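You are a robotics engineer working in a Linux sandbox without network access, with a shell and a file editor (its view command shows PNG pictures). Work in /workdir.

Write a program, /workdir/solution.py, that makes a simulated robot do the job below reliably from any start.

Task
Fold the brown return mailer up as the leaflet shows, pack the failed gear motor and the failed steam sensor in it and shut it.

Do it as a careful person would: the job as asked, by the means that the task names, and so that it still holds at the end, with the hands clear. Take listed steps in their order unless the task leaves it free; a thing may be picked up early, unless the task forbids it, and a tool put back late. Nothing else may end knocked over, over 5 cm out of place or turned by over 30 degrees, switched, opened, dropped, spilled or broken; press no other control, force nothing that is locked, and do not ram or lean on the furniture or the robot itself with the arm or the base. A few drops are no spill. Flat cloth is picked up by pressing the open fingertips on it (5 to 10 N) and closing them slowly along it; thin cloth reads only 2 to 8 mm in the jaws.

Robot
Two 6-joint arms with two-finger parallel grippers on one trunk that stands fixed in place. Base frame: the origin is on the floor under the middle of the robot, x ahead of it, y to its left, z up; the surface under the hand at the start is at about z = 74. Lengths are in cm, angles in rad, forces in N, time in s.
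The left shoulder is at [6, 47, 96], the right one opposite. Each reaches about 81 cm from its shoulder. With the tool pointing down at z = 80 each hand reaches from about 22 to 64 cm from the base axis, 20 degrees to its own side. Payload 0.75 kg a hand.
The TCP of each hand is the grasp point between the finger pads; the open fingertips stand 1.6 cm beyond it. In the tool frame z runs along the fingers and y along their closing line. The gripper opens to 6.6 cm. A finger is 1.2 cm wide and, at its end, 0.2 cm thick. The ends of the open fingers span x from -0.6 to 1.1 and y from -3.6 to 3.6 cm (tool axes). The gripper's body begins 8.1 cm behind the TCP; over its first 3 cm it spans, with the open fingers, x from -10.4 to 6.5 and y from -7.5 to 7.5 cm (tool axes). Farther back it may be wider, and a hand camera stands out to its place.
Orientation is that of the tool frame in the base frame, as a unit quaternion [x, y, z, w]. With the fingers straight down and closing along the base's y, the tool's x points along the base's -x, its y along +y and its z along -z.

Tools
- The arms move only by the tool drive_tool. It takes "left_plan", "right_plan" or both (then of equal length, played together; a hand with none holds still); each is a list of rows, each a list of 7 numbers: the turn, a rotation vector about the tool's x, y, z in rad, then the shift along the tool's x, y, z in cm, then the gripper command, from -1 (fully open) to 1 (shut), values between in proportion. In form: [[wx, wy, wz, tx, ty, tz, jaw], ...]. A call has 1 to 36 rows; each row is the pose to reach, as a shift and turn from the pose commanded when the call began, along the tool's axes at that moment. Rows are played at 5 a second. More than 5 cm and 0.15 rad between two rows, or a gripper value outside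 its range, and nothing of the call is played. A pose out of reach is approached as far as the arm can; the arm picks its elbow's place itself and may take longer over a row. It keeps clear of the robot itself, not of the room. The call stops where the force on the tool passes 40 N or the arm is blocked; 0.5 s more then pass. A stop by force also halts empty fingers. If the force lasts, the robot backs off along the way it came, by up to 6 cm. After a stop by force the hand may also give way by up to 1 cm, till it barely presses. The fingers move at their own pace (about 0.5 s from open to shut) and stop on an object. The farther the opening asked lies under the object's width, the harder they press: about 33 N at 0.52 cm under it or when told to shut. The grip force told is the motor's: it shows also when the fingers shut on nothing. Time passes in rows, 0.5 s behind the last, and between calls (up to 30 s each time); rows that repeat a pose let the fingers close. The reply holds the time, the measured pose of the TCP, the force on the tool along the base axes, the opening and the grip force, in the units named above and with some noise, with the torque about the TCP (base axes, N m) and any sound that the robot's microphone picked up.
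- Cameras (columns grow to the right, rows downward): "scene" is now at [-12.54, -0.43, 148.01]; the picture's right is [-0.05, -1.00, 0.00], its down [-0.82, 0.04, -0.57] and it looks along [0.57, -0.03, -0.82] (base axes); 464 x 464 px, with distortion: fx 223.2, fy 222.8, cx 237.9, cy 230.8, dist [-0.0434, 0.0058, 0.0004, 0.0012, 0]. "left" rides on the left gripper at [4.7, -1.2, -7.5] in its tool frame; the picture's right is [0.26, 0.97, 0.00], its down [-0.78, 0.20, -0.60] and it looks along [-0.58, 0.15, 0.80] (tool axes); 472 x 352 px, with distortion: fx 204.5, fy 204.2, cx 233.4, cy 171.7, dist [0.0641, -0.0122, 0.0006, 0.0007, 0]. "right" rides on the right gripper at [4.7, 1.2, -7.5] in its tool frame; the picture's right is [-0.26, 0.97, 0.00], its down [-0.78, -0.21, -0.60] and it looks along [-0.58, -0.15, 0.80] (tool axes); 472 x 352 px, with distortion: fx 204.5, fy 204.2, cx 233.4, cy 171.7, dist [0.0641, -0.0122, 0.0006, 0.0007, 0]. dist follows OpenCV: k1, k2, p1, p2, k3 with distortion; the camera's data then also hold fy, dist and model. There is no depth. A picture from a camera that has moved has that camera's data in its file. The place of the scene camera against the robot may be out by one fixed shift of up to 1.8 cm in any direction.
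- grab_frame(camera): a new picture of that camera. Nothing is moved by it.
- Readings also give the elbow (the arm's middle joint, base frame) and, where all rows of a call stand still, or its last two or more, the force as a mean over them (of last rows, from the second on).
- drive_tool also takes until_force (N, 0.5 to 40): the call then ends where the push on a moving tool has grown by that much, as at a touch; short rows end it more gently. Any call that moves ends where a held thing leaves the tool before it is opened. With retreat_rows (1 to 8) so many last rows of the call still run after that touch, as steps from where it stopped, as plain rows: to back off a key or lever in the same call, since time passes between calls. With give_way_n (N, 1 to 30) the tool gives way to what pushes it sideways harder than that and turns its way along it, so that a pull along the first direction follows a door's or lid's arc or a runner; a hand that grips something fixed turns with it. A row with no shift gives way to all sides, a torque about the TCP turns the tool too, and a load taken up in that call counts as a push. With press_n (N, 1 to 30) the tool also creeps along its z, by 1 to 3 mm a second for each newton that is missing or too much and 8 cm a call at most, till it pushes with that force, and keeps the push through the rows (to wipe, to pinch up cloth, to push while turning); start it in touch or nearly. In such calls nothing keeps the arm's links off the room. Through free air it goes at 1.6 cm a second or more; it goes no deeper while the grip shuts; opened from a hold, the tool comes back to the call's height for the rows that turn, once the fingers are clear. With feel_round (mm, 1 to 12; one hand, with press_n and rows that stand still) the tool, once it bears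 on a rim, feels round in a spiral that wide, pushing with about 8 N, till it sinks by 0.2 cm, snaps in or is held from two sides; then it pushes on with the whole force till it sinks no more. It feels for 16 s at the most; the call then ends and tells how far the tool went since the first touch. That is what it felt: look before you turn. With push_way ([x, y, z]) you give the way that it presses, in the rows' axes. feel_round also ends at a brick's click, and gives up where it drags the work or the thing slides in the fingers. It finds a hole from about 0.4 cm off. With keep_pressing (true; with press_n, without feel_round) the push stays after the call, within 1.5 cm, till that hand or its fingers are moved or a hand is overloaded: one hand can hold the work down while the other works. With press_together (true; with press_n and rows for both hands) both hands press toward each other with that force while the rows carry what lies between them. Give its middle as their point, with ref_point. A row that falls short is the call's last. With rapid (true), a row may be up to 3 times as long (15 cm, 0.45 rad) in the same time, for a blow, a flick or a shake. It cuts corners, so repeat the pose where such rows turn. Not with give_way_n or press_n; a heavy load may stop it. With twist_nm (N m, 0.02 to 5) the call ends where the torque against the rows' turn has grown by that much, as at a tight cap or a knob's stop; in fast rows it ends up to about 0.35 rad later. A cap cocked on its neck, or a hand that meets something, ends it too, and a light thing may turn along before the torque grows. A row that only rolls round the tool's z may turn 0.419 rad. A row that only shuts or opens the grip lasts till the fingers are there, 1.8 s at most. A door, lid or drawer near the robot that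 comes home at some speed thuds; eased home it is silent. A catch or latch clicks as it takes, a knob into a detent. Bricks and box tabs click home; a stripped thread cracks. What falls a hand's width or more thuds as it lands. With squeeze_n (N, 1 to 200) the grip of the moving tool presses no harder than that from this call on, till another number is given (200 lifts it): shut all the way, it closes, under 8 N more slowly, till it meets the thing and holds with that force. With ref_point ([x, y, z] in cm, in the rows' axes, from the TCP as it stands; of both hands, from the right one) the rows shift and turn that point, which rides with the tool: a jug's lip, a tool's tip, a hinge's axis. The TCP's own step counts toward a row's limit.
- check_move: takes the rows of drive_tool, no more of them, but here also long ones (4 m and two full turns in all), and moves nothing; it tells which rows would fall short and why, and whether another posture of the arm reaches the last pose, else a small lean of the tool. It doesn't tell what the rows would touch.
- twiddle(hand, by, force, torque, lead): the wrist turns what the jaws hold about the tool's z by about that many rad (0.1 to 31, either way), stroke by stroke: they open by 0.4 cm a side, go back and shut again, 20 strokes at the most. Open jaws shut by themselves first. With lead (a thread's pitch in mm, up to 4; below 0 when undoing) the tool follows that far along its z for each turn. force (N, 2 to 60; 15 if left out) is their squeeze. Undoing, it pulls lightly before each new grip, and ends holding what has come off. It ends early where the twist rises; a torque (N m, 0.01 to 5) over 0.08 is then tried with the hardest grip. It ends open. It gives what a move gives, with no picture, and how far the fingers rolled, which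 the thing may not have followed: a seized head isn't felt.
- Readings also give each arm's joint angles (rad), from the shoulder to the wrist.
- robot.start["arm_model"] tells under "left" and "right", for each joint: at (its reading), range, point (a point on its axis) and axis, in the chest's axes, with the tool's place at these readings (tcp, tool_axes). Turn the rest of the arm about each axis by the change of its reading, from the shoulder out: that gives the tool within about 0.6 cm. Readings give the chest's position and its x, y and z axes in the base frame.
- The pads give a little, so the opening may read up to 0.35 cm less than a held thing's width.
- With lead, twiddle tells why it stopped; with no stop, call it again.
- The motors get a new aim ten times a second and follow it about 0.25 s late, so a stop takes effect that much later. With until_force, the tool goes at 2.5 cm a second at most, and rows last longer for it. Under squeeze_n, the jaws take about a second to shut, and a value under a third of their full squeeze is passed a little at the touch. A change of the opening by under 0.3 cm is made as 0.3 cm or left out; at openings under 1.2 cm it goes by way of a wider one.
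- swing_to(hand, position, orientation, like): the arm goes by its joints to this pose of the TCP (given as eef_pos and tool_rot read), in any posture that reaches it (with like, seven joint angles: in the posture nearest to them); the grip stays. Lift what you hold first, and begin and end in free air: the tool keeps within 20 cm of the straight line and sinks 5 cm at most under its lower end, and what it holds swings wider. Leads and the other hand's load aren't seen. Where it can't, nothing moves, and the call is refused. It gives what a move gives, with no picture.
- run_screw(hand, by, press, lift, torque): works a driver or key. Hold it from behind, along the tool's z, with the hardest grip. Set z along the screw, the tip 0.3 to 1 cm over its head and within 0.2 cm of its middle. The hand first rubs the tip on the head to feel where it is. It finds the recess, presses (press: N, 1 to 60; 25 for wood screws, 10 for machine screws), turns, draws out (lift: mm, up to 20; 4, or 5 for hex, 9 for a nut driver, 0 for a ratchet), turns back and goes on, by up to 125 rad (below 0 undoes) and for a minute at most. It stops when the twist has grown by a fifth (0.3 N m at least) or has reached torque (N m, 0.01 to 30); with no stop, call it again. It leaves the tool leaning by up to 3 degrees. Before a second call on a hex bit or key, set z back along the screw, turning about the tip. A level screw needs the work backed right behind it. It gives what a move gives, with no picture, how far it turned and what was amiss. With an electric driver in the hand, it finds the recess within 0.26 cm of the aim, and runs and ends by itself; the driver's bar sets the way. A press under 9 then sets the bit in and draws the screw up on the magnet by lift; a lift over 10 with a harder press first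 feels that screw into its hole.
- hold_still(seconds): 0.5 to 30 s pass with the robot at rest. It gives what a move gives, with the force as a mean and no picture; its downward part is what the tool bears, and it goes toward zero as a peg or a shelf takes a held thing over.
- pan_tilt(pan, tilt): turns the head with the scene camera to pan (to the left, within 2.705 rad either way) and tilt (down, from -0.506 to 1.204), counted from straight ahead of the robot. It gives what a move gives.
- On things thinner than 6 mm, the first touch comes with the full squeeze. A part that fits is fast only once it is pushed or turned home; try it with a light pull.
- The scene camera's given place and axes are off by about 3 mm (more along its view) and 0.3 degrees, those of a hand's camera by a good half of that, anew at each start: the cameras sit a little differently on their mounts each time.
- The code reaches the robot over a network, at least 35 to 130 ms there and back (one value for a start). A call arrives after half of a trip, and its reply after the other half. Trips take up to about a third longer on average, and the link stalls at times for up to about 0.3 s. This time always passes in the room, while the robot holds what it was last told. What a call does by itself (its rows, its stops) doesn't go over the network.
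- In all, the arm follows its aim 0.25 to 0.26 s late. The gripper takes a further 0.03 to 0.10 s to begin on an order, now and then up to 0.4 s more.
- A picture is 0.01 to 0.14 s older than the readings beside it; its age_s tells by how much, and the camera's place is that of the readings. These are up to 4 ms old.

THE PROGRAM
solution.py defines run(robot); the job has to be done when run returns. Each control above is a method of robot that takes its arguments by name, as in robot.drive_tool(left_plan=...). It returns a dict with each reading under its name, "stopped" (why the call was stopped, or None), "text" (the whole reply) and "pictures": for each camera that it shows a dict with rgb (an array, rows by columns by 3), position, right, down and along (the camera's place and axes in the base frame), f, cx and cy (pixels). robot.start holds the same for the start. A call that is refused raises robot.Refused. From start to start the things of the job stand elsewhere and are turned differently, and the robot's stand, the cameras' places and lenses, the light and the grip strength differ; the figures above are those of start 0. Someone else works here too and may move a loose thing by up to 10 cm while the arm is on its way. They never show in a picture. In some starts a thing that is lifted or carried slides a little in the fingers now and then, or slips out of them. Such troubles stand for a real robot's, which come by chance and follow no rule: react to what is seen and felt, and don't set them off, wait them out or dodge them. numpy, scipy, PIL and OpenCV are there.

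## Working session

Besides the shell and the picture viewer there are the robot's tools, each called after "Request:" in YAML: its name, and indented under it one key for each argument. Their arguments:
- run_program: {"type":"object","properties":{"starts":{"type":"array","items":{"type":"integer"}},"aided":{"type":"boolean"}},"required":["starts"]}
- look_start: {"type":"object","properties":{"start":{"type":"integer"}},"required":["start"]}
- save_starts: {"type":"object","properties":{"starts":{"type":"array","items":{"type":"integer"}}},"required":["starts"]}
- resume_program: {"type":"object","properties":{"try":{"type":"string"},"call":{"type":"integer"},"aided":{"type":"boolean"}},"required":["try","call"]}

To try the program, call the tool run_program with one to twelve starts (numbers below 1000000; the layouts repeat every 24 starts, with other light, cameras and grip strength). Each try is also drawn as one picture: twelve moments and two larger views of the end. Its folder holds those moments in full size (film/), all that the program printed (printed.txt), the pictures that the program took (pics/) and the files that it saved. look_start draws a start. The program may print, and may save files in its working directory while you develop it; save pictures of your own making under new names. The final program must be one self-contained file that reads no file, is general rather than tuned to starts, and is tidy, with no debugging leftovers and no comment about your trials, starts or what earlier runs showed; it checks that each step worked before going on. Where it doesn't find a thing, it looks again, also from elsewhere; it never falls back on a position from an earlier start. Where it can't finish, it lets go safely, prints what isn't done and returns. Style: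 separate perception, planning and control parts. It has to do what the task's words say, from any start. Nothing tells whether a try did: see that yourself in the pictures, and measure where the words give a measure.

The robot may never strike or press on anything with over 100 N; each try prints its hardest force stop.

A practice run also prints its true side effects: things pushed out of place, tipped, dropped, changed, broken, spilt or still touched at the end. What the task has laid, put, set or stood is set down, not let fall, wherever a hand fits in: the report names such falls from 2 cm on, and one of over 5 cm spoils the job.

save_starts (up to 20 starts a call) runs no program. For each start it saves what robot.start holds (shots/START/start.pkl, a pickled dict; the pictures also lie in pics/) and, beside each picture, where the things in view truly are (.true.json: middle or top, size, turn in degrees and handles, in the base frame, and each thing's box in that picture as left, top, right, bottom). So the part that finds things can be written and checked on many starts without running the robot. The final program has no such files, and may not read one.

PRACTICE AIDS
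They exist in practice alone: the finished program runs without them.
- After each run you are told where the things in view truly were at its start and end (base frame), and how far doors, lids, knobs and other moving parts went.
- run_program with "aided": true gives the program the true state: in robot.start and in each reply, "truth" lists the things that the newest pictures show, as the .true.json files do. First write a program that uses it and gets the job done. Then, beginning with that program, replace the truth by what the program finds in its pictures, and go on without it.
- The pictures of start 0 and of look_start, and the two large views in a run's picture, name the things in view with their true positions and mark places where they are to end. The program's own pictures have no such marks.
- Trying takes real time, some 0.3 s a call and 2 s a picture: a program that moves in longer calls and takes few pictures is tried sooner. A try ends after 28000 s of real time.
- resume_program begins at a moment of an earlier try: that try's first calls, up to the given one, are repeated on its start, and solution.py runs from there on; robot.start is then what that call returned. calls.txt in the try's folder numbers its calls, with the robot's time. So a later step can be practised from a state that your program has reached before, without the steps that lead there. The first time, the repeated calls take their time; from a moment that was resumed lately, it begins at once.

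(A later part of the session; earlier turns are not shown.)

Request:
run_program:
  starts: [54,55,56,57,58,59,60,61]
  aided: false

```text
start 54: the program ran to its end; ended at 586 s after 412 calls; force stops 0; side effects: none; picture: runs/091_start54/film.png
truly, at the start (base frame, cm): brown return mailer middle [35.3, 1.1, 74.1], turned -74.0 degrees; failed gear motor middle [51.0, 27.5, 74.9], turned 116.0 degrees; brown return mailer inside top [35.7, 1.2, 74.3], turned -74.0 degrees; failed steam sensor middle [44.0, -25.7, 74.9], turned -152.0 degrees; brown return mailer right front ear middle [30.8, -10.7, 74.1], turned to -0.0 degrees (shut 90.0, open 0.0); brown return mailer right outer wall middle [38.5, -9.7, 74.1], turned to -0.0 degrees (shut 90.0, open 0.0); brown return mailer right wall top middle [39.4, -12.8, 74.1], turned to -0.0 degrees (shut 90.0, open 0.0); brown return mailer right inner wall middle [40.3, -15.8, 74.1], turned to -0.0 degrees (shut 90.0, open 0.0); brown return mailer front wall middle [27.9, -1.0, 74.1], turned to 0.0 degrees (shut 90.0, open 0.0); brown return mailer right back ear middle [45.5, -6.4, 74.1], turned to 0.0 degrees (shut 90.0, open 0.0); brown return mailer back wall middle [42.8, 3.3, 74.1], turned to -0.0 degrees (shut 90.0, open 0.0); brown return mailer left outer wall middle [32.2, 11.9, 74.1], turned to -0.0 degrees (shut 90.0, open 0.0); brown return mailer left wall top middle [31.3, 15.0, 74.1], turned to -0.0 degrees (shut 90.0, open 0.0); brown return mailer left inner wall middle [30.4, 18.1, 74.1], turned to -0.0 degrees (shut 90.0, open 0.0); brown return mailer left back ear middle [39.9, 13.0, 74.1], turned to 0.0 degrees (shut 90.0, open 0.0); brown return mailer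 left front ear middle [25.2, 8.7, 74.1], turned to -0.0 degrees (shut 90.0, open 0.0)
truly, at the end (base frame, cm): brown return mailer right wall top middle [35.6, -7.1, 80.0], turned to 81.2 degrees (shut 90.0, open 0.0); brown return mailer left wall top middle [36.1, 8.9, 80.0], turned to 84.4 degrees (shut 90.0, open 0.0); brown return mailer right outer wall middle [35.6, -7.5, 77.1], turned to 89.6 degrees (shut 90.0, open 0.0); brown return mailer left outer wall middle [36.2, 9.2, 77.1], turned to 89.5 degrees (shut 90.0, open 0.0); brown return mailer right inner wall middle [35.7, -6.8, 77.2], turned to 98.0 degrees (shut 90.0, open 0.0); brown return mailer right lid wing middle [35.8, -5.8, 77.7], turned to 103.3 degrees (shut 90.0, open 0.0); brown return mailer left inner wall middle [36.1, 8.5, 77.2], turned to 94.9 degrees (shut 90.0, open 0.0); brown return mailer left lid wing middle [36.2, 7.8, 77.6], turned to 96.7 degrees (shut 90.0, open 0.0); brown return mailer lid middle [35.9, 0.9, 79.7], turned to 91.5 degrees (shut 90.0, open 0.0); brown return mailer back wall middle [40.7, 0.7, 77.1], turned to 91.3 degrees (shut 90.0, open 0.0); brown return mailer front wall middle [31.0, 1.0, 77.0], turned to 89.1 degrees (shut 90.0, open 0.0)
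truly, parts that move: brown return mailer right front ear turns from 90 (shut) to 0 (open) degrees: -0 at the start, -18.2 to 172 on the way, 89.4 at the end; brown return mailer right outer wall turns from 90 (shut) to 0 (open) degrees: -0 at the start, -0 to 90.4 on the way, 89.6 at the end; brown return mailer right wall top turns from 90 (shut) to 0 (open) degrees: -0 at the start, -0 to 93.6 on the way, 81.2 at the end; brown return mailer right inner wall turns from 90 (shut) to 0 (open) degrees: -0 at the start, -0 to 109.1 on the way, 98 at the end; brown return mailer front wall turns from 90 (shut) to 0 (open) degrees: 0 at the start, 0 to 144.6 on the way, 89.1 at the end; brown return mailer right back ear turns from 90 (shut) to 0 (open) degrees: 0 at the start, -9.1 to 172 on the way, 89.4 at the end; brown return mailer back wall turns from 90 (shut) to 0 (open) degrees: -0 at the start, -0 to 140.6 on the way, 91.3 at the end; brown return mailer left outer wall turns from 90 (shut) to 0 (open) degrees: -0 at the start, -0 to 90.4 on the way, 89.5 at the end
The mailer is packed and shut.

start 55: the program ran to its end; ended at 642 s after 462 calls; force stops 0; side effects: none; picture: runs/091_start55/film.png
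truly, at the start (base frame, cm): brown return mailer middle [36.1, -1.0, 74.1], turned -122.0 degrees; failed gear motor middle [38.6, 28.4, 74.9], turned -137.0 degrees; brown return mailer inside top [36.4, -1.2, 74.3], turned -122.0 degrees; failed steam sensor middle [52.6, -24.5, 74.9], turned 63.0 degrees; brown return mailer left front ear middle [35.0, 11.6, 74.1], turned to -0.0 degrees (shut 90.0, open 0.0); brown return mailer front wall middle [29.5, 3.1, 74.1], turned to 0.0 degrees (shut 90.0, open 0.0); brown return mailer left outer wall middle [42.1, 8.5, 74.1], turned to -0.0 degrees (shut 90.0, open 0.0); brown return mailer left wall top middle [43.8, 11.3, 74.1], turned to -0.0 degrees (shut 90.0, open 0.0); brown return mailer left inner wall middle [45.5, 13.9, 74.1], turned to -0.0 degrees (shut 90.0, open 0.0); brown return mailer right wall top middle [28.3, -13.3, 74.1], turned to -0.0 degrees (shut 90.0, open 0.0); brown return mailer right outer wall middle [30.1, -10.5, 74.1], turned to -0.0 degrees (shut 90.0, open 0.0); brown return mailer right back ear middle [37.1, -13.6, 74.1], turned to 0.0 degrees (shut 90.0, open 0.0); brown return mailer right inner wall middle [26.7, -15.9, 74.1], turned to -0.0 degrees (shut 90.0, open 0.0); brown return mailer left back ear middle [47.9, 3.5, 74.1], turned to 0.0 degrees (shut 90.0, open 0.0); brown return mailer right front ear middle [24.2, -5.5, 74.1], turned to -0.0 degrees (shut 90.0, open 0.0); brown return mailer right lid wing middle [44.2, -17.1, 74.1], turned to 0.0 degrees (shut 90.0, open 0.0)
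truly, at the end (base frame, cm): brown return mailer right wall top middle [35.0, -6.7, 80.0], turned to 79.1 degrees (shut 90.0, open 0.0); brown return mailer left wall top middle [36.0, 9.3, 80.0], turned to 85.9 degrees (shut 90.0, open 0.0); brown return mailer right outer wall middle [35.0, -7.1, 77.1], turned to 89.6 degrees (shut 90.0, open 0.0); brown return mailer left outer wall middle [36.0, 9.6, 77.1], turned to 89.5 degrees (shut 90.0, open 0.0); brown return mailer right inner wall middle [35.0, -6.4, 77.3], turned to 100.1 degrees (shut 90.0, open 0.0); brown return mailer left inner wall middle [36.0, 8.9, 77.2], turned to 93.4 degrees (shut 90.0, open 0.0); brown return mailer left lid wing middle [36.1, 8.2, 77.6], turned to 96.8 degrees (shut 90.0, open 0.0); brown return mailer lid middle [35.5, 1.3, 79.7], turned to 91.5 degrees (shut 90.0, open 0.0); brown return mailer front wall middle [30.6, 1.6, 77.0], turned to 89.1 degrees (shut 90.0, open 0.0); brown return mailer back wall middle [40.3, 1.0, 77.1], turned to 91.3 degrees (shut 90.0, open 0.0); leaflet middle [74.1, 8.0, 87.3], turned -94.0 degrees
truly, parts that move: brown return mailer left front ear turns from 90 (shut) to 0 (open) degrees: -0 at the start, -18.4 to 172 on the way, 89.4 at the end; brown return mailer front wall turns from 90 (shut) to 0 (open) degrees: 0 at the start, 0 to 144.7 on the way, 89.1 at the end; brown return mailer left outer wall turns from 90 (shut) to 0 (open) degrees: -0 at the start, -0 to 90.5 on the way, 89.5 at the end; brown return mailer left wall top turns from 90 (shut) to 0 (open) degrees: -0 at the start, -0 to 99.5 on the way, 85.9 at the end; brown return mailer left inner wall turns from 90 (shut) to 0 (open) degrees: -0 at the start,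 -0 to 108.4 on the way, 93.4 at the end; brown return mailer right wall top turns from 90 (shut) to 0 (open) degrees: -0 at the start, -0 to 89.6 on the way, 79.1 at the end; brown return mailer right outer wall turns from 90 (shut) to 0 (open) degrees: -0 at the start, -0 to 90.4 on the way, 89.6 at the end; brown return mailer right back ear turns from 90 (shut) to 0 (open) degrees: 0 at the start, -25.6 to 172 on the way, 89.4 at the end
Could not pack the gear motor: stopped in row 1 (left hand): the held thing left the tool; the commanded pose is now the measured one.
Could not shut the lid: the lid does not stay shut.
The mailer is packed and shut.

start 56: the program ran to its end; ended at 575 s after 422 calls; force stops 0; side effects: none; picture: runs/091_start56/film.png
truly, at the start (base frame, cm): brown return mailer middle [38.1, -0.3, 74.1], turned -117.0 degrees; failed gear motor middle [45.2, 25.7, 74.9], turned -54.0 degrees; brown return mailer inside top [38.4, -0.5, 74.3], turned -117.0 degrees; failed steam sensor middle [30.3, -29.9, 74.9], turned -142.0 degrees; brown return mailer left front ear middle [35.9, 12.2, 74.1], turned to -0.0 degrees (shut 90.0, open 0.0); brown return mailer front wall middle [31.2, 3.3, 74.1], turned to -0.0 degrees (shut 90.0, open 0.0); brown return mailer left outer wall middle [43.2, 9.7, 74.1], turned to 0.0 degrees (shut 90.0, open 0.0); brown return mailer left wall top middle [44.7, 12.6, 74.1], turned to 0.0 degrees (shut 90.0, open 0.0); brown return mailer left inner wall middle [46.2, 15.4, 74.1], turned to 0.0 degrees (shut 90.0, open 0.0); brown return mailer right wall top middle [31.4, -13.2, 74.1], turned to -0.0 degrees (shut 90.0, open 0.0); brown return mailer right inner wall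 middle [30.0, -16.0, 74.1], turned to -0.0 degrees (shut 90.0, open 0.0); brown return mailer right front ear middle [26.7, -5.8, 74.1], turned to -0.0 degrees (shut 90.0, open 0.0); brown return mailer right outer wall middle [32.9, -10.3, 74.1], turned to -0.0 degrees (shut 90.0, open 0.0); brown return mailer left back ear middle [49.5, 5.2, 74.1], turned to 0.0 degrees (shut 90.0, open 0.0); brown return mailer right back ear middle [40.3, -12.8, 74.1], turned to 0.0 degrees (shut 90.0, open 0.0); brown return mailer back wall middle [45.0, -3.9, 74.1], turned to -0.0 degrees (shut 90.0, open 0.0)
truly, at the end (base frame, cm): brown return mailer left wall top middle [38.7, 9.0, 80.0], turned to 80.5 degrees (shut 90.0, open 0.0); brown return mailer right wall top middle [37.3, -7.0, 80.0], turned to 80.4 degrees (shut 90.0, open 0.0); brown return mailer right outer wall middle [37.2, -7.3, 77.1], turned to 89.6 degrees (shut 90.0, open 0.0); brown return mailer left outer wall middle [38.8, 9.3, 77.1], turned to 89.6 degrees (shut 90.0, open 0.0); brown return mailer left inner wall middle [38.7, 8.6, 77.2], turned to 98.7 degrees (shut 90.0, open 0.0); brown return mailer right inner wall middle [37.3, -6.6, 77.2], turned to 98.8 degrees (shut 90.0, open 0.0); brown return mailer left lid wing middle [38.8, 7.9, 77.6], turned to 98.3 degrees (shut 90.0, open 0.0); brown return mailer right lid wing middle [37.5, -5.7, 77.7], turned to 103.3 degrees (shut 90.0, open 0.0); brown return mailer lid middle [38.0, 1.0, 79.7], turned to 91.5 degrees (shut 90.0, open 0.0); brown return mailer front wall middle [33.1, 1.5, 77.0], turned to 89.1 degrees (shut 90.0, open 0.0); brown return mailer back wall middle [42.8, 0.6, 77.1], turned to 91.3 degrees (shut 90.0,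 open 0.0); leaflet middle [72.4, 2.4, 87.3], turned -90.0 degrees
truly, parts that move: brown return mailer left front ear turns from 90 (shut) to 0 (open) degrees: -0 at the start, -18.6 to 172 on the way, 89.4 at the end; brown return mailer front wall turns from 90 (shut) to 0 (open) degrees: -0 at the start, -0 to 144.8 on the way, 89.1 at the end; brown return mailer left outer wall turns from 90 (shut) to 0 (open) degrees: 0 at the start, 0 to 90.5 on the way, 89.6 at the end; brown return mailer left wall top turns from 90 (shut) to 0 (open) degrees: 0 at the start, -0.1 to 99.5 on the way, 80.5 at the end; brown return mailer left inner wall turns from 90 (shut) to 0 (open) degrees: 0 at the start, -0.1 to 109.6 on the way, 98.7 at the end; brown return mailer right wall top turns from 90 (shut) to 0 (open) degrees: -0 at the start, -0 to 90.2 on the way, 80.4 at the end; brown return mailer right inner wall turns from 90 (shut) to 0 (open) degrees: -0 at the start, -0 to 105.5 on the way, 98.8 at the end; brown return mailer right front ear turns from 90 (shut) to 0 (open) degrees: -0 at the start, -18.6 to 172 on the way, 89.4 at the end
The mailer is packed and shut.

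start 57: the program ran to its end; ended at 581 s after 410 calls; force stops 0; side effects: none; picture: runs/091_start57/film.png
truly, at the start (base frame, cm): brown return mailer middle [35.2, -12.4, 74.1], turned -105.0 degrees; failed gear motor middle [34.2, 28.9, 74.9], turned 94.0 degrees; brown return mailer inside top [35.6, -12.5, 74.3], turned -105.0 degrees; failed steam sensor middle [41.9, -31.8, 74.9], turned 62.0 degrees; brown return mailer left inner wall middle [39.7, 4.7, 74.1], turned to -0.0 degrees (shut 90.0, open 0.0); brown return mailer left wall top middle [38.9, 1.6, 74.1], turned to -0.0 degrees (shut 90.0, open 0.0); brown return mailer left outer wall middle [38.1, -1.5, 74.1], turned to -0.0 degrees (shut 90.0, open 0.0); brown return mailer left front ear middle [30.4, -0.6, 74.1], turned to -0.0 degrees (shut 90.0, open 0.0); brown return mailer left back ear middle [45.2, -4.5, 74.1], turned to 0.0 degrees (shut 90.0, open 0.0); brown return mailer front wall middle [27.7, -10.4, 74.1], turned to 0.0 degrees (shut 90.0, open 0.0); brown return mailer left lid wing middle [52.5, -7.3, 74.1], turned to 0.0 degrees (shut 90.0, open 0.0); brown return mailer back wall middle [42.7, -14.4, 74.1], turned to -0.0 degrees (shut 90.0, open 0.0); brown return mailer right inner wall middle [30.6, -29.4, 74.1], turned to -0.0 degrees (shut 90.0, open 0.0); brown return mailer right wall top middle [31.5, -26.4, 74.1], turned to -0.0 degrees (shut 90.0, open 0.0); brown return mailer right outer wall middle [32.3, -23.2, 74.1], turned to -0.0 degrees (shut 90.0, open 0.0); brown return mailer right back ear middle [40.0, -24.1, 74.1], turned to 0.0 degrees (shut 90.0, open 0.0)
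truly, at the end (base frame, cm): brown return mailer left wall top middle [37.2, 8.9, 80.0], turned to 82.0 degrees (shut 90.0, open 0.0); brown return mailer right wall top middle [35.9, -7.0, 80.0], turned to 77.8 degrees (shut 90.0, open 0.0); brown return mailer left outer wall middle [37.2, 9.3, 77.1], turned to 89.6 degrees (shut 90.0, open 0.0); brown return mailer right outer wall middle [35.9, -7.4, 77.1], turned to 89.6 degrees (shut 90.0, open 0.0); brown return mailer left inner wall middle [37.1, 8.6, 77.2], turned to 97.3 degrees (shut 90.0, open 0.0); brown return mailer right inner wall middle [36.0, -6.7, 77.3], turned to 101.3 degrees (shut 90.0, open 0.0); brown return mailer left lid wing middle [37.2, 7.9, 77.6], turned to 96.7 degrees (shut 90.0, open 0.0); brown return mailer lid middle [36.6, 0.9, 79.7], turned to 91.5 degrees (shut 90.0, open 0.0); brown return mailer back wall middle [41.4, 0.6, 77.1], turned to 91.3 degrees (shut 90.0, open 0.0); brown return mailer front wall middle [31.6, 1.3, 77.0], turned to 89.1 degrees (shut 90.0, open 0.0); leaflet middle [73.9, 6.1, 87.3], turned -99.0 degrees
truly, parts that move: brown return mailer left inner wall turns from 90 (shut) to 0 (open) degrees: -0 at the start, -0 to 105.4 on the way, 97.3 at the end; brown return mailer left wall top turns from 90 (shut) to 0 (open) degrees: -0 at the start, -0 to 99.5 on the way, 82 at the end; brown return mailer left outer wall turns from 90 (shut) to 0 (open) degrees: -0 at the start, -0 to 90.4 on the way, 89.6 at the end; brown return mailer left front ear turns from 90 (shut) to 0 (open) degrees: -0 at the start, -17.4 to 172 on the way, 89.4 at the end; brown return mailer left back ear turns from 90 (shut) to 0 (open) degrees: 0 at the start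, -9.9 to 172 on the way, 89.4 at the end; brown return mailer front wall turns from 90 (shut) to 0 (open) degrees: 0 at the start, 0 to 144.3 on the way, 89.1 at the end; brown return mailer left lid wing turns from 90 (shut) to 0 (open) degrees: 0 at the start, 0 to 172 on the way, 96.7 at the end; brown return mailer back wall turns from 90 (shut) to 0 (open) degrees: -0 at the start, -0 to 140.9 on the way, 91.3 at the end
The mailer is packed and shut.

start 58: the program ran to its end; ended at 596 s after 436 calls; force stops 0; side effects: none; picture: runs/091_start58/film.png
truly, at the start (base frame, cm): brown return mailer middle [37.6, -3.4, 74.1], turned -117.0 degrees; failed gear motor middle [35.5, 32.6, 74.9], turned 79.0 degrees; brown return mailer inside top [38.0, -3.6, 74.3], turned -117.0 degrees; failed steam sensor middle [33.8, -35.2, 74.9], turned 80.0 degrees; brown return mailer left front ear middle [35.5, 9.1, 74.1], turned to -0.0 degrees (shut 90.0, open 0.0); brown return mailer left outer wall middle [42.8, 6.6, 74.1], turned to -0.0 degrees (shut 90.0, open 0.0); brown return mailer front wall middle [30.7, 0.2, 74.1], turned to 0.0 degrees (shut 90.0, open 0.0); brown return mailer left wall top middle [44.3, 9.5, 74.1], turned to -0.0 degrees (shut 90.0, open 0.0); brown return mailer left inner wall middle [45.7, 12.3, 74.1], turned to -0.0 degrees (shut 90.0, open 0.0); brown return mailer right back ear middle [39.8, -15.9, 74.1], turned to 0.0 degrees (shut 90.0, open 0.0); brown return mailer right wall top middle [31.0, -16.3, 74.1], turned to -0.0 degrees (shut 90.0, open 0.0); brown return mailer right inner wall middle [29.5, -19.1, 74.1], turned to -0.0 degrees (shut 90.0, open 0.0); brown return mailer left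 back ear middle [49.1, 2.1, 74.1], turned to 0.0 degrees (shut 90.0, open 0.0); brown return mailer right outer wall middle [32.5, -13.4, 74.1], turned to -0.0 degrees (shut 90.0, open 0.0); brown return mailer right lid wing middle [47.1, -18.8, 74.1], turned to 0.0 degrees (shut 90.0, open 0.0); brown return mailer back wall middle [44.6, -7.0, 74.1], turned to -0.0 degrees (shut 90.0, open 0.0)
truly, at the end (base frame, cm): brown return mailer right wall top middle [37.0, -7.9, 80.0], turned to 81.6 degrees (shut 90.0, open 0.0); brown return mailer left wall top middle [38.1, 8.1, 80.0], turned to 83.3 degrees (shut 90.0, open 0.0); brown return mailer right outer wall middle [37.0, -8.3, 77.1], turned to 89.6 degrees (shut 90.0, open 0.0); brown return mailer right inner wall middle [37.1, -7.5, 77.2], turned to 97.6 degrees (shut 90.0, open 0.0); brown return mailer right lid wing middle [37.2, -6.6, 77.7], turned to 103.3 degrees (shut 90.0, open 0.0); brown return mailer left outer wall middle [38.2, 8.4, 77.1], turned to 89.6 degrees (shut 90.0, open 0.0); brown return mailer left inner wall middle [38.1, 7.7, 77.2], turned to 95.9 degrees (shut 90.0, open 0.0); brown return mailer left lid wing middle [38.2, 7.0, 77.6], turned to 96.7 degrees (shut 90.0, open 0.0); brown return mailer lid middle [37.6, 0.1, 79.7], turned to 91.5 degrees (shut 90.0, open 0.0); brown return mailer back wall middle [42.4, -0.3, 77.1], turned to 91.3 degrees (shut 90.0, open 0.0); brown return mailer front wall middle [32.7, 0.4, 77.0], turned to 89.1 degrees (shut 90.0, open 0.0); leaflet middle [73.4, -4.9, 87.3], turned -83.0 degrees
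truly, parts that move: brown return mailer left front ear turns from 90 (shut) to 0 (open) degrees: -0 at the start, -18.6 to 172 on the way, 89.4 at the end; brown return mailer left outer wall turns from 90 (shut) to 0 (open) degrees: -0 at the start, -0 to 90.5 on the way, 89.6 at the end; brown return mailer front wall turns from 90 (shut) to 0 (open) degrees: 0 at the start, 0 to 144.8 on the way, 89.1 at the end; brown return mailer left wall top turns from 90 (shut) to 0 (open) degrees: -0 at the start, -0 to 99.5 on the way, 83.3 at the end; brown return mailer left inner wall turns from 90 (shut) to 0 (open) degrees: -0 at the start, -0 to 108.7 on the way, 95.9 at the end; brown return mailer right back ear turns from 90 (shut) to 0 (open) degrees: 0 at the start, -25.1 to 172 on the way, 89.4 at the end; brown return mailer right wall top turns from 90 (shut) to 0 (open) degrees: -0 at the start, -0 to 91.7 on the way, 81.6 at the end; brown return mailer right inner wall turns from 90 (shut) to 0 (open) degrees: -0 at the start, -0 to 109.5 on the way, 97.6 at the end
Could not move the steam sensor out of the way: the steam sensor is not in the jaws.
The mailer is packed and shut.

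start 59: the program ran to its end; ended at 554 s after 418 calls; force stops 0; side effects: none; picture: runs/091_start59/film.png
truly, at the start (base frame, cm): brown return mailer middle [34.9, -4.1, 74.1], turned -118.0 degrees; failed gear motor middle [35.2, 28.3, 74.9], turned 176.0 degrees; brown return mailer inside top [35.2, -4.3, 74.3], turned -118.0 degrees; failed steam sensor middle [38.8, -34.0, 74.9], turned -171.0 degrees; brown return mailer left front ear middle [32.9, 8.5, 74.1], turned to -0.0 degrees (shut 90.0, open 0.0); brown return mailer left outer wall middle [40.1, 5.9, 74.1], turned to -0.0 degrees (shut 90.0, open 0.0); brown return mailer left wall top middle [41.7, 8.7, 74.1], turned to -0.0 degrees (shut 90.0, open 0.0); brown return mailer left inner wall middle [43.1, 11.5, 74.1], turned to -0.0 degrees (shut 90.0, open 0.0); brown return mailer right outer wall middle [29.6, -14.0, 74.1], turned to -0.0 degrees (shut 90.0, open 0.0); brown return mailer right wall top middle [28.1, -16.9, 74.1], turned to -0.0 degrees (shut 90.0, open 0.0); brown return mailer right back ear middle [36.9, -16.6, 74.1], turned to 0.0 degrees (shut 90.0, open 0.0); brown return mailer right inner wall middle [26.6, -19.6, 74.1], turned to -0.0 degrees (shut 90.0, open 0.0); brown return mailer front wall middle [28.0, -0.4, 74.1], turned to 0.0 degrees (shut 90.0, open 0.0); brown return mailer right front ear middle [23.4, -9.4, 74.1], turned to -0.0 degrees (shut 90.0, open 0.0); brown return mailer back wall middle [41.8, -7.7, 74.1], turned to -0.0 degrees (shut 90.0, open 0.0); brown return mailer left back ear middle [46.4, 1.3, 74.1], turned to 0.0 degrees (shut 90.0, open 0.0)
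truly, at the end (base frame, cm): brown return mailer right wall top middle [35.3, -7.5, 80.0], turned to 80.2 degrees (shut 90.0, open 0.0); brown return mailer left wall top middle [35.7, 8.6, 80.0], turned to 80.3 degrees (shut 90.0, open 0.0); brown return mailer right outer wall middle [35.3, -7.8, 77.1], turned to 89.6 degrees (shut 90.0, open 0.0); brown return mailer left outer wall middle [35.7, 8.9, 77.1], turned to 89.6 degrees (shut 90.0, open 0.0); brown return mailer right inner wall middle [35.3, -7.1, 77.2], turned to 99.0 degrees (shut 90.0, open 0.0); brown return mailer left inner wall middle [35.6, 8.2, 77.2], turned to 98.9 degrees (shut 90.0, open 0.0); brown return mailer left lid wing middle [35.8, 7.5, 77.6], turned to 96.4 degrees (shut 90.0, open 0.0); brown return mailer right lid wing middle [35.5, -6.2, 77.7], turned to 103.3 degrees (shut 90.0, open 0.0); brown return mailer lid middle [35.5, 0.5, 79.7], turned to 91.5 degrees (shut 90.0, open 0.0); brown return mailer back wall middle [40.3, 0.4, 77.1], turned to 91.3 degrees (shut 90.0, open 0.0); brown return mailer front wall middle [30.5, 0.6, 77.0], turned to 89.1 degrees (shut 90.0, open 0.0); leaflet middle [74.2, -9.9, 87.3], turned -85.0 degrees
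truly, parts that move: brown return mailer left front ear turns from 90 (shut) to 0 (open) degrees: -0 at the start, -16.8 to 172 on the way, 89.4 at the end; brown return mailer left outer wall turns from 90 (shut) to 0 (open) degrees: -0 at the start, -0 to 90.4 on the way, 89.6 at the end; brown return mailer left wall top turns from 90 (shut) to 0 (open) degrees: -0 at the start, -0.1 to 99.5 on the way, 80.3 at the end; brown return mailer left inner wall turns from 90 (shut) to 0 (open) degrees: -0 at the start, -0.1 to 100.2 on the way, 98.9 at the end; brown return mailer right outer wall turns from 90 (shut) to 0 (open) degrees: -0 at the start, -0 to 90.5 on the way, 89.6 at the end; brown return mailer right wall top turns from 90 (shut) to 0 (open) degrees: -0 at the start, -0 to 91.3 on the way, 80.2 at the end; brown return mailer right back ear turns from 90 (shut) to 0 (open) degrees: 0 at the start, -25.9 to 172 on the way, 89.4 at the end; brown return mailer right inner wall turns from 90 (shut) to 0 (open) degrees: -0 at the start, -0 to 103.6 on the way, 99 at the end
The mailer is packed and shut.

start 60: the program ran to its end; ended at 590 s after 439 calls; force stops 0; side effects: none; picture: runs/091_start60/film.png
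truly, at the start (base frame, cm): brown return mailer middle [35.2, -0.9, 74.1], turned -121.0 degrees; failed gear motor middle [46.3, 26.9, 74.9], turned 51.0 degrees; brown return mailer inside top [35.6, -1.1, 74.3], turned -121.0 degrees; failed steam sensor middle [51.3, -25.1, 74.9], turned 54.0 degrees; brown return mailer right back ear middle [36.6, -13.5, 74.1], turned to 0.0 degrees (shut 90.0, open 0.0); brown return mailer right lid wing middle [43.8, -16.8, 74.1], turned to 0.0 degrees (shut 90.0, open 0.0); brown return mailer left front ear middle [33.8, 11.7, 74.1], turned to -0.0 degrees (shut 90.0, open 0.0); brown return mailer right wall top middle [27.8, -13.3, 74.1], turned to -0.0 degrees (shut 90.0, open 0.0); brown return mailer right inner wall middle [26.2, -16.0, 74.1], turned to -0.0 degrees (shut 90.0, open 0.0); brown return mailer right outer wall middle [29.5, -10.6, 74.1], turned to -0.0 degrees (shut 90.0, open 0.0); brown return mailer left outer wall middle [41.0, 8.8, 74.1], turned to -0.0 degrees (shut 90.0, open 0.0); brown return mailer left wall top middle [42.6, 11.6, 74.1], turned to -0.0 degrees (shut 90.0, open 0.0); brown return mailer front wall middle [28.6, 3.1, 74.1], turned to 0.0 degrees (shut 90.0, open 0.0); brown return mailer left inner wall middle [44.2, 14.3, 74.1], turned to -0.0 degrees (shut 90.0, open 0.0); brown return mailer back wall middle [42.0, -4.9, 74.1], turned to -0.0 degrees (shut 90.0, open 0.0); brown return mailer lid middle [48.5, -8.8, 74.1], turned to -0.0 degrees (shut 90.0, open 0.0)
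truly, at the end (base frame, cm): brown return mailer right wall top middle [37.2, -8.1, 80.0], turned to 83.5 degrees (shut 90.0, open 0.0); brown return mailer left wall top middle [37.4, 8.0, 80.0], turned to 84.3 degrees (shut 90.0, open 0.0); brown return mailer right outer wall middle [37.2, -8.4, 77.1], turned to 89.5 degrees (shut 90.0, open 0.0); brown return mailer left outer wall middle [37.4, 8.3, 77.1], turned to 89.5 degrees (shut 90.0, open 0.0); brown return mailer right inner wall middle [37.2, -7.7, 77.2], turned to 95.7 degrees (shut 90.0, open 0.0); brown return mailer right lid wing middle [37.3, -6.8, 77.7], turned to 103.3 degrees (shut 90.0, open 0.0); brown return mailer left inner wall middle [37.4, 7.6, 77.2], turned to 95.0 degrees (shut 90.0, open 0.0); brown return mailer left lid wing middle [37.5, 6.8, 77.6], turned to 98.3 degrees (shut 90.0, open 0.0); brown return mailer lid middle [37.3, -0.1, 79.7], turned to 91.5 degrees (shut 90.0, open 0.0); brown return mailer front wall middle [32.3, 0.0, 77.0], turned to 89.1 degrees (shut 90.0, open 0.0); brown return mailer back wall middle [42.1, -0.1, 77.1], turned to 91.3 degrees (shut 90.0, open 0.0); leaflet middle [72.4, 2.4, 87.3], turned -89.0 degrees
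truly, parts that move: brown return mailer right back ear turns from 90 (shut) to 0 (open) degrees: 0 at the start, -24.7 to 172 on the way, 89.4 at the end; brown return mailer right lid wing turns from 90 (shut) to 0 (open) degrees: 0 at the start, 0 to 172 on the way, 103.3 at the end; brown return mailer left front ear turns from 90 (shut) to 0 (open) degrees: -0 at the start, -17.6 to 172 on the way, 89.4 at the end; brown return mailer right wall top turns from 90 (shut) to 0 (open) degrees: -0 at the start, -0 to 91.3 on the way, 83.5 at the end; brown return mailer right inner wall turns from 90 (shut) to 0 (open) degrees: -0 at the start, -0 to 102.1 on the way, 95.7 at the end; brown return mailer right outer wall turns from 90 (shut) to 0 (open) degrees: -0 at the start, -0 to 90.5 on the way, 89.5 at the end; brown return mailer left outer wall turns from 90 (shut) to 0 (open) degrees: -0 at the start, -0 to 90.4 on the way, 89.5 at the end; brown return mailer left wall top turns from 90 (shut) to 0 (open) degrees: -0 at the start, -0.1 to 99.5 on the way, 84.3 at the end
Could not pack the steam sensor: the steam sensor is no longer where it was.
The mailer is packed and shut.

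start 61: the program ran to its end; ended at 570 s after 417 calls; force stops 1, the hardest at 40 N; side effects: none; picture: runs/091_start61/film.png
truly, at the start (base frame, cm): brown return mailer middle [35.2, 7.8, 74.1], turned -61.0 degrees; failed gear motor middle [39.9, 37.0, 74.9], turned -169.0 degrees; brown return mailer inside top [35.5, 8.0, 74.3], turned -61.0 degrees; failed steam sensor middle [54.2, -21.8, 74.9], turned 145.0 degrees; brown return mailer left back ear middle [36.9, 20.4, 74.1], turned to 0.0 degrees (shut 90.0, open 0.0); brown return mailer left outer wall middle [29.6, 17.6, 74.1], turned to -0.0 degrees (shut 90.0, open 0.0); brown return mailer left lid wing middle [44.0, 23.5, 74.1], turned to 0.0 degrees (shut 90.0, open 0.0); brown return mailer left wall top middle [28.0, 20.4, 74.1], turned to -0.0 degrees (shut 90.0, open 0.0); brown return mailer left inner wall middle [26.5, 23.2, 74.1], turned to -0.0 degrees (shut 90.0, open 0.0); brown return mailer back wall middle [42.0, 11.6, 74.1], turned to -0.0 degrees (shut 90.0, open 0.0); brown return mailer lid middle [48.6, 15.4, 74.1], turned to -0.0 degrees (shut 90.0, open 0.0); brown return mailer left front ear middle [23.5, 12.9, 74.1], turned to -0.0 degrees (shut 90.0, open 0.0); brown return mailer tuck flap middle [54.9, 19.0, 74.1], turned to -0.0 degrees (shut 90.0, open 0.0); brown return mailer front wall middle [28.4, 4.0, 74.1], turned to 0.0 degrees (shut 90.0, open 0.0); brown return mailer right back ear middle [46.8, 2.7, 74.1], turned to 0.0 degrees (shut 90.0, open 0.0); brown return mailer right lid wing middle [53.2, 7.3, 74.1], turned to 0.0 degrees (shut 90.0, open 0.0)
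truly, at the end (base frame, cm): brown return mailer right wall top middle [36.4, -7.9, 80.0], turned to 80.6 degrees (shut 90.0, open 0.0); brown return mailer left wall top middle [36.6, 8.1, 80.0], turned to 84.4 degrees (shut 90.0, open 0.0); brown return mailer right outer wall middle [36.4, -8.3, 77.1], turned to 89.6 degrees (shut 90.0, open 0.0); brown return mailer right inner wall middle [36.4, -7.6, 77.2], turned to 98.6 degrees (shut 90.0, open 0.0); brown return mailer left outer wall middle [36.6, 8.4, 77.1], turned to 89.5 degrees (shut 90.0, open 0.0); brown return mailer right lid wing middle [36.6, -6.6, 77.7], turned to 103.3 degrees (shut 90.0, open 0.0); brown return mailer left inner wall middle [36.6, 7.7, 77.2], turned to 94.9 degrees (shut 90.0, open 0.0); brown return mailer left lid wing middle [36.8, 7.0, 77.6], turned to 96.4 degrees (shut 90.0, open 0.0); brown return mailer lid middle [36.5, 0.1, 79.7], turned to 91.5 degrees (shut 90.0, open 0.0); brown return mailer front wall middle [31.6, 0.1, 77.0], turned to 89.1 degrees (shut 90.0, open 0.0); brown return mailer back wall middle [41.4, 0.0, 77.1], turned to 91.3 degrees (shut 90.0, open 0.0); leaflet middle [71.0, 7.1, 87.3], turned -90.0 degrees
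truly, parts that move: brown return mailer left back ear turns from 90 (shut) to 0 (open) degrees: 0 at the start, -24.7 to 172 on the way, 89.4 at the end; brown return mailer left outer wall turns from 90 (shut) to 0 (open) degrees: -0 at the start, -0 to 90.4 on the way, 89.5 at the end; brown return mailer left lid wing turns from 90 (shut) to 0 (open) degrees: 0 at the start, 0 to 172 on the way, 96.4 at the end; brown return mailer left wall top turns from 90 (shut) to 0 (open) degrees: -0 at the start, -0 to 99.6 on the way, 84.4 at the end; brown return mailer left inner wall turns from 90 (shut) to 0 (open) degrees: -0 at the start, -0 to 107.2 on the way, 94.9 at the end; brown return mailer back wall turns from 90 (shut) to 0 (open) degrees: -0 at the start, -0 to 139.2 on the way, 91.3 at the end; brown return mailer lid turns from 90 (shut) to 0 (open) degrees: -0 at the start, -8.4 to 91.5 on the way, 91.5 at the end; brown return mailer left front ear turns from 90 (shut) to 0 (open) degrees: -0 at the start, -17.3 to 172 on the way, 89.4 at the end
Could not fold the front wall up: stopped in row 4 (left hand): the force on the tool passed its limit at 40 N (the readings are from after the stop); the commanded pose is now the measured one.
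The mailer is packed and shut.
```

```bash
cd /workdir && ls runs | tail -15 && wc -l solution.py && diff -rq src tmp/src_091; md5sum solution.py
```

```text
087_start46
087_start47
087_start50
087_start53
088_start46
089_start42
090_start42
091_start54
091_start55
091_start56
091_start57
091_start58
091_start59
091_start60
091_start61
1836 solution.py
f097ed79ad5f1aa3f9e2fe4c6fbed66d  solution.py
```

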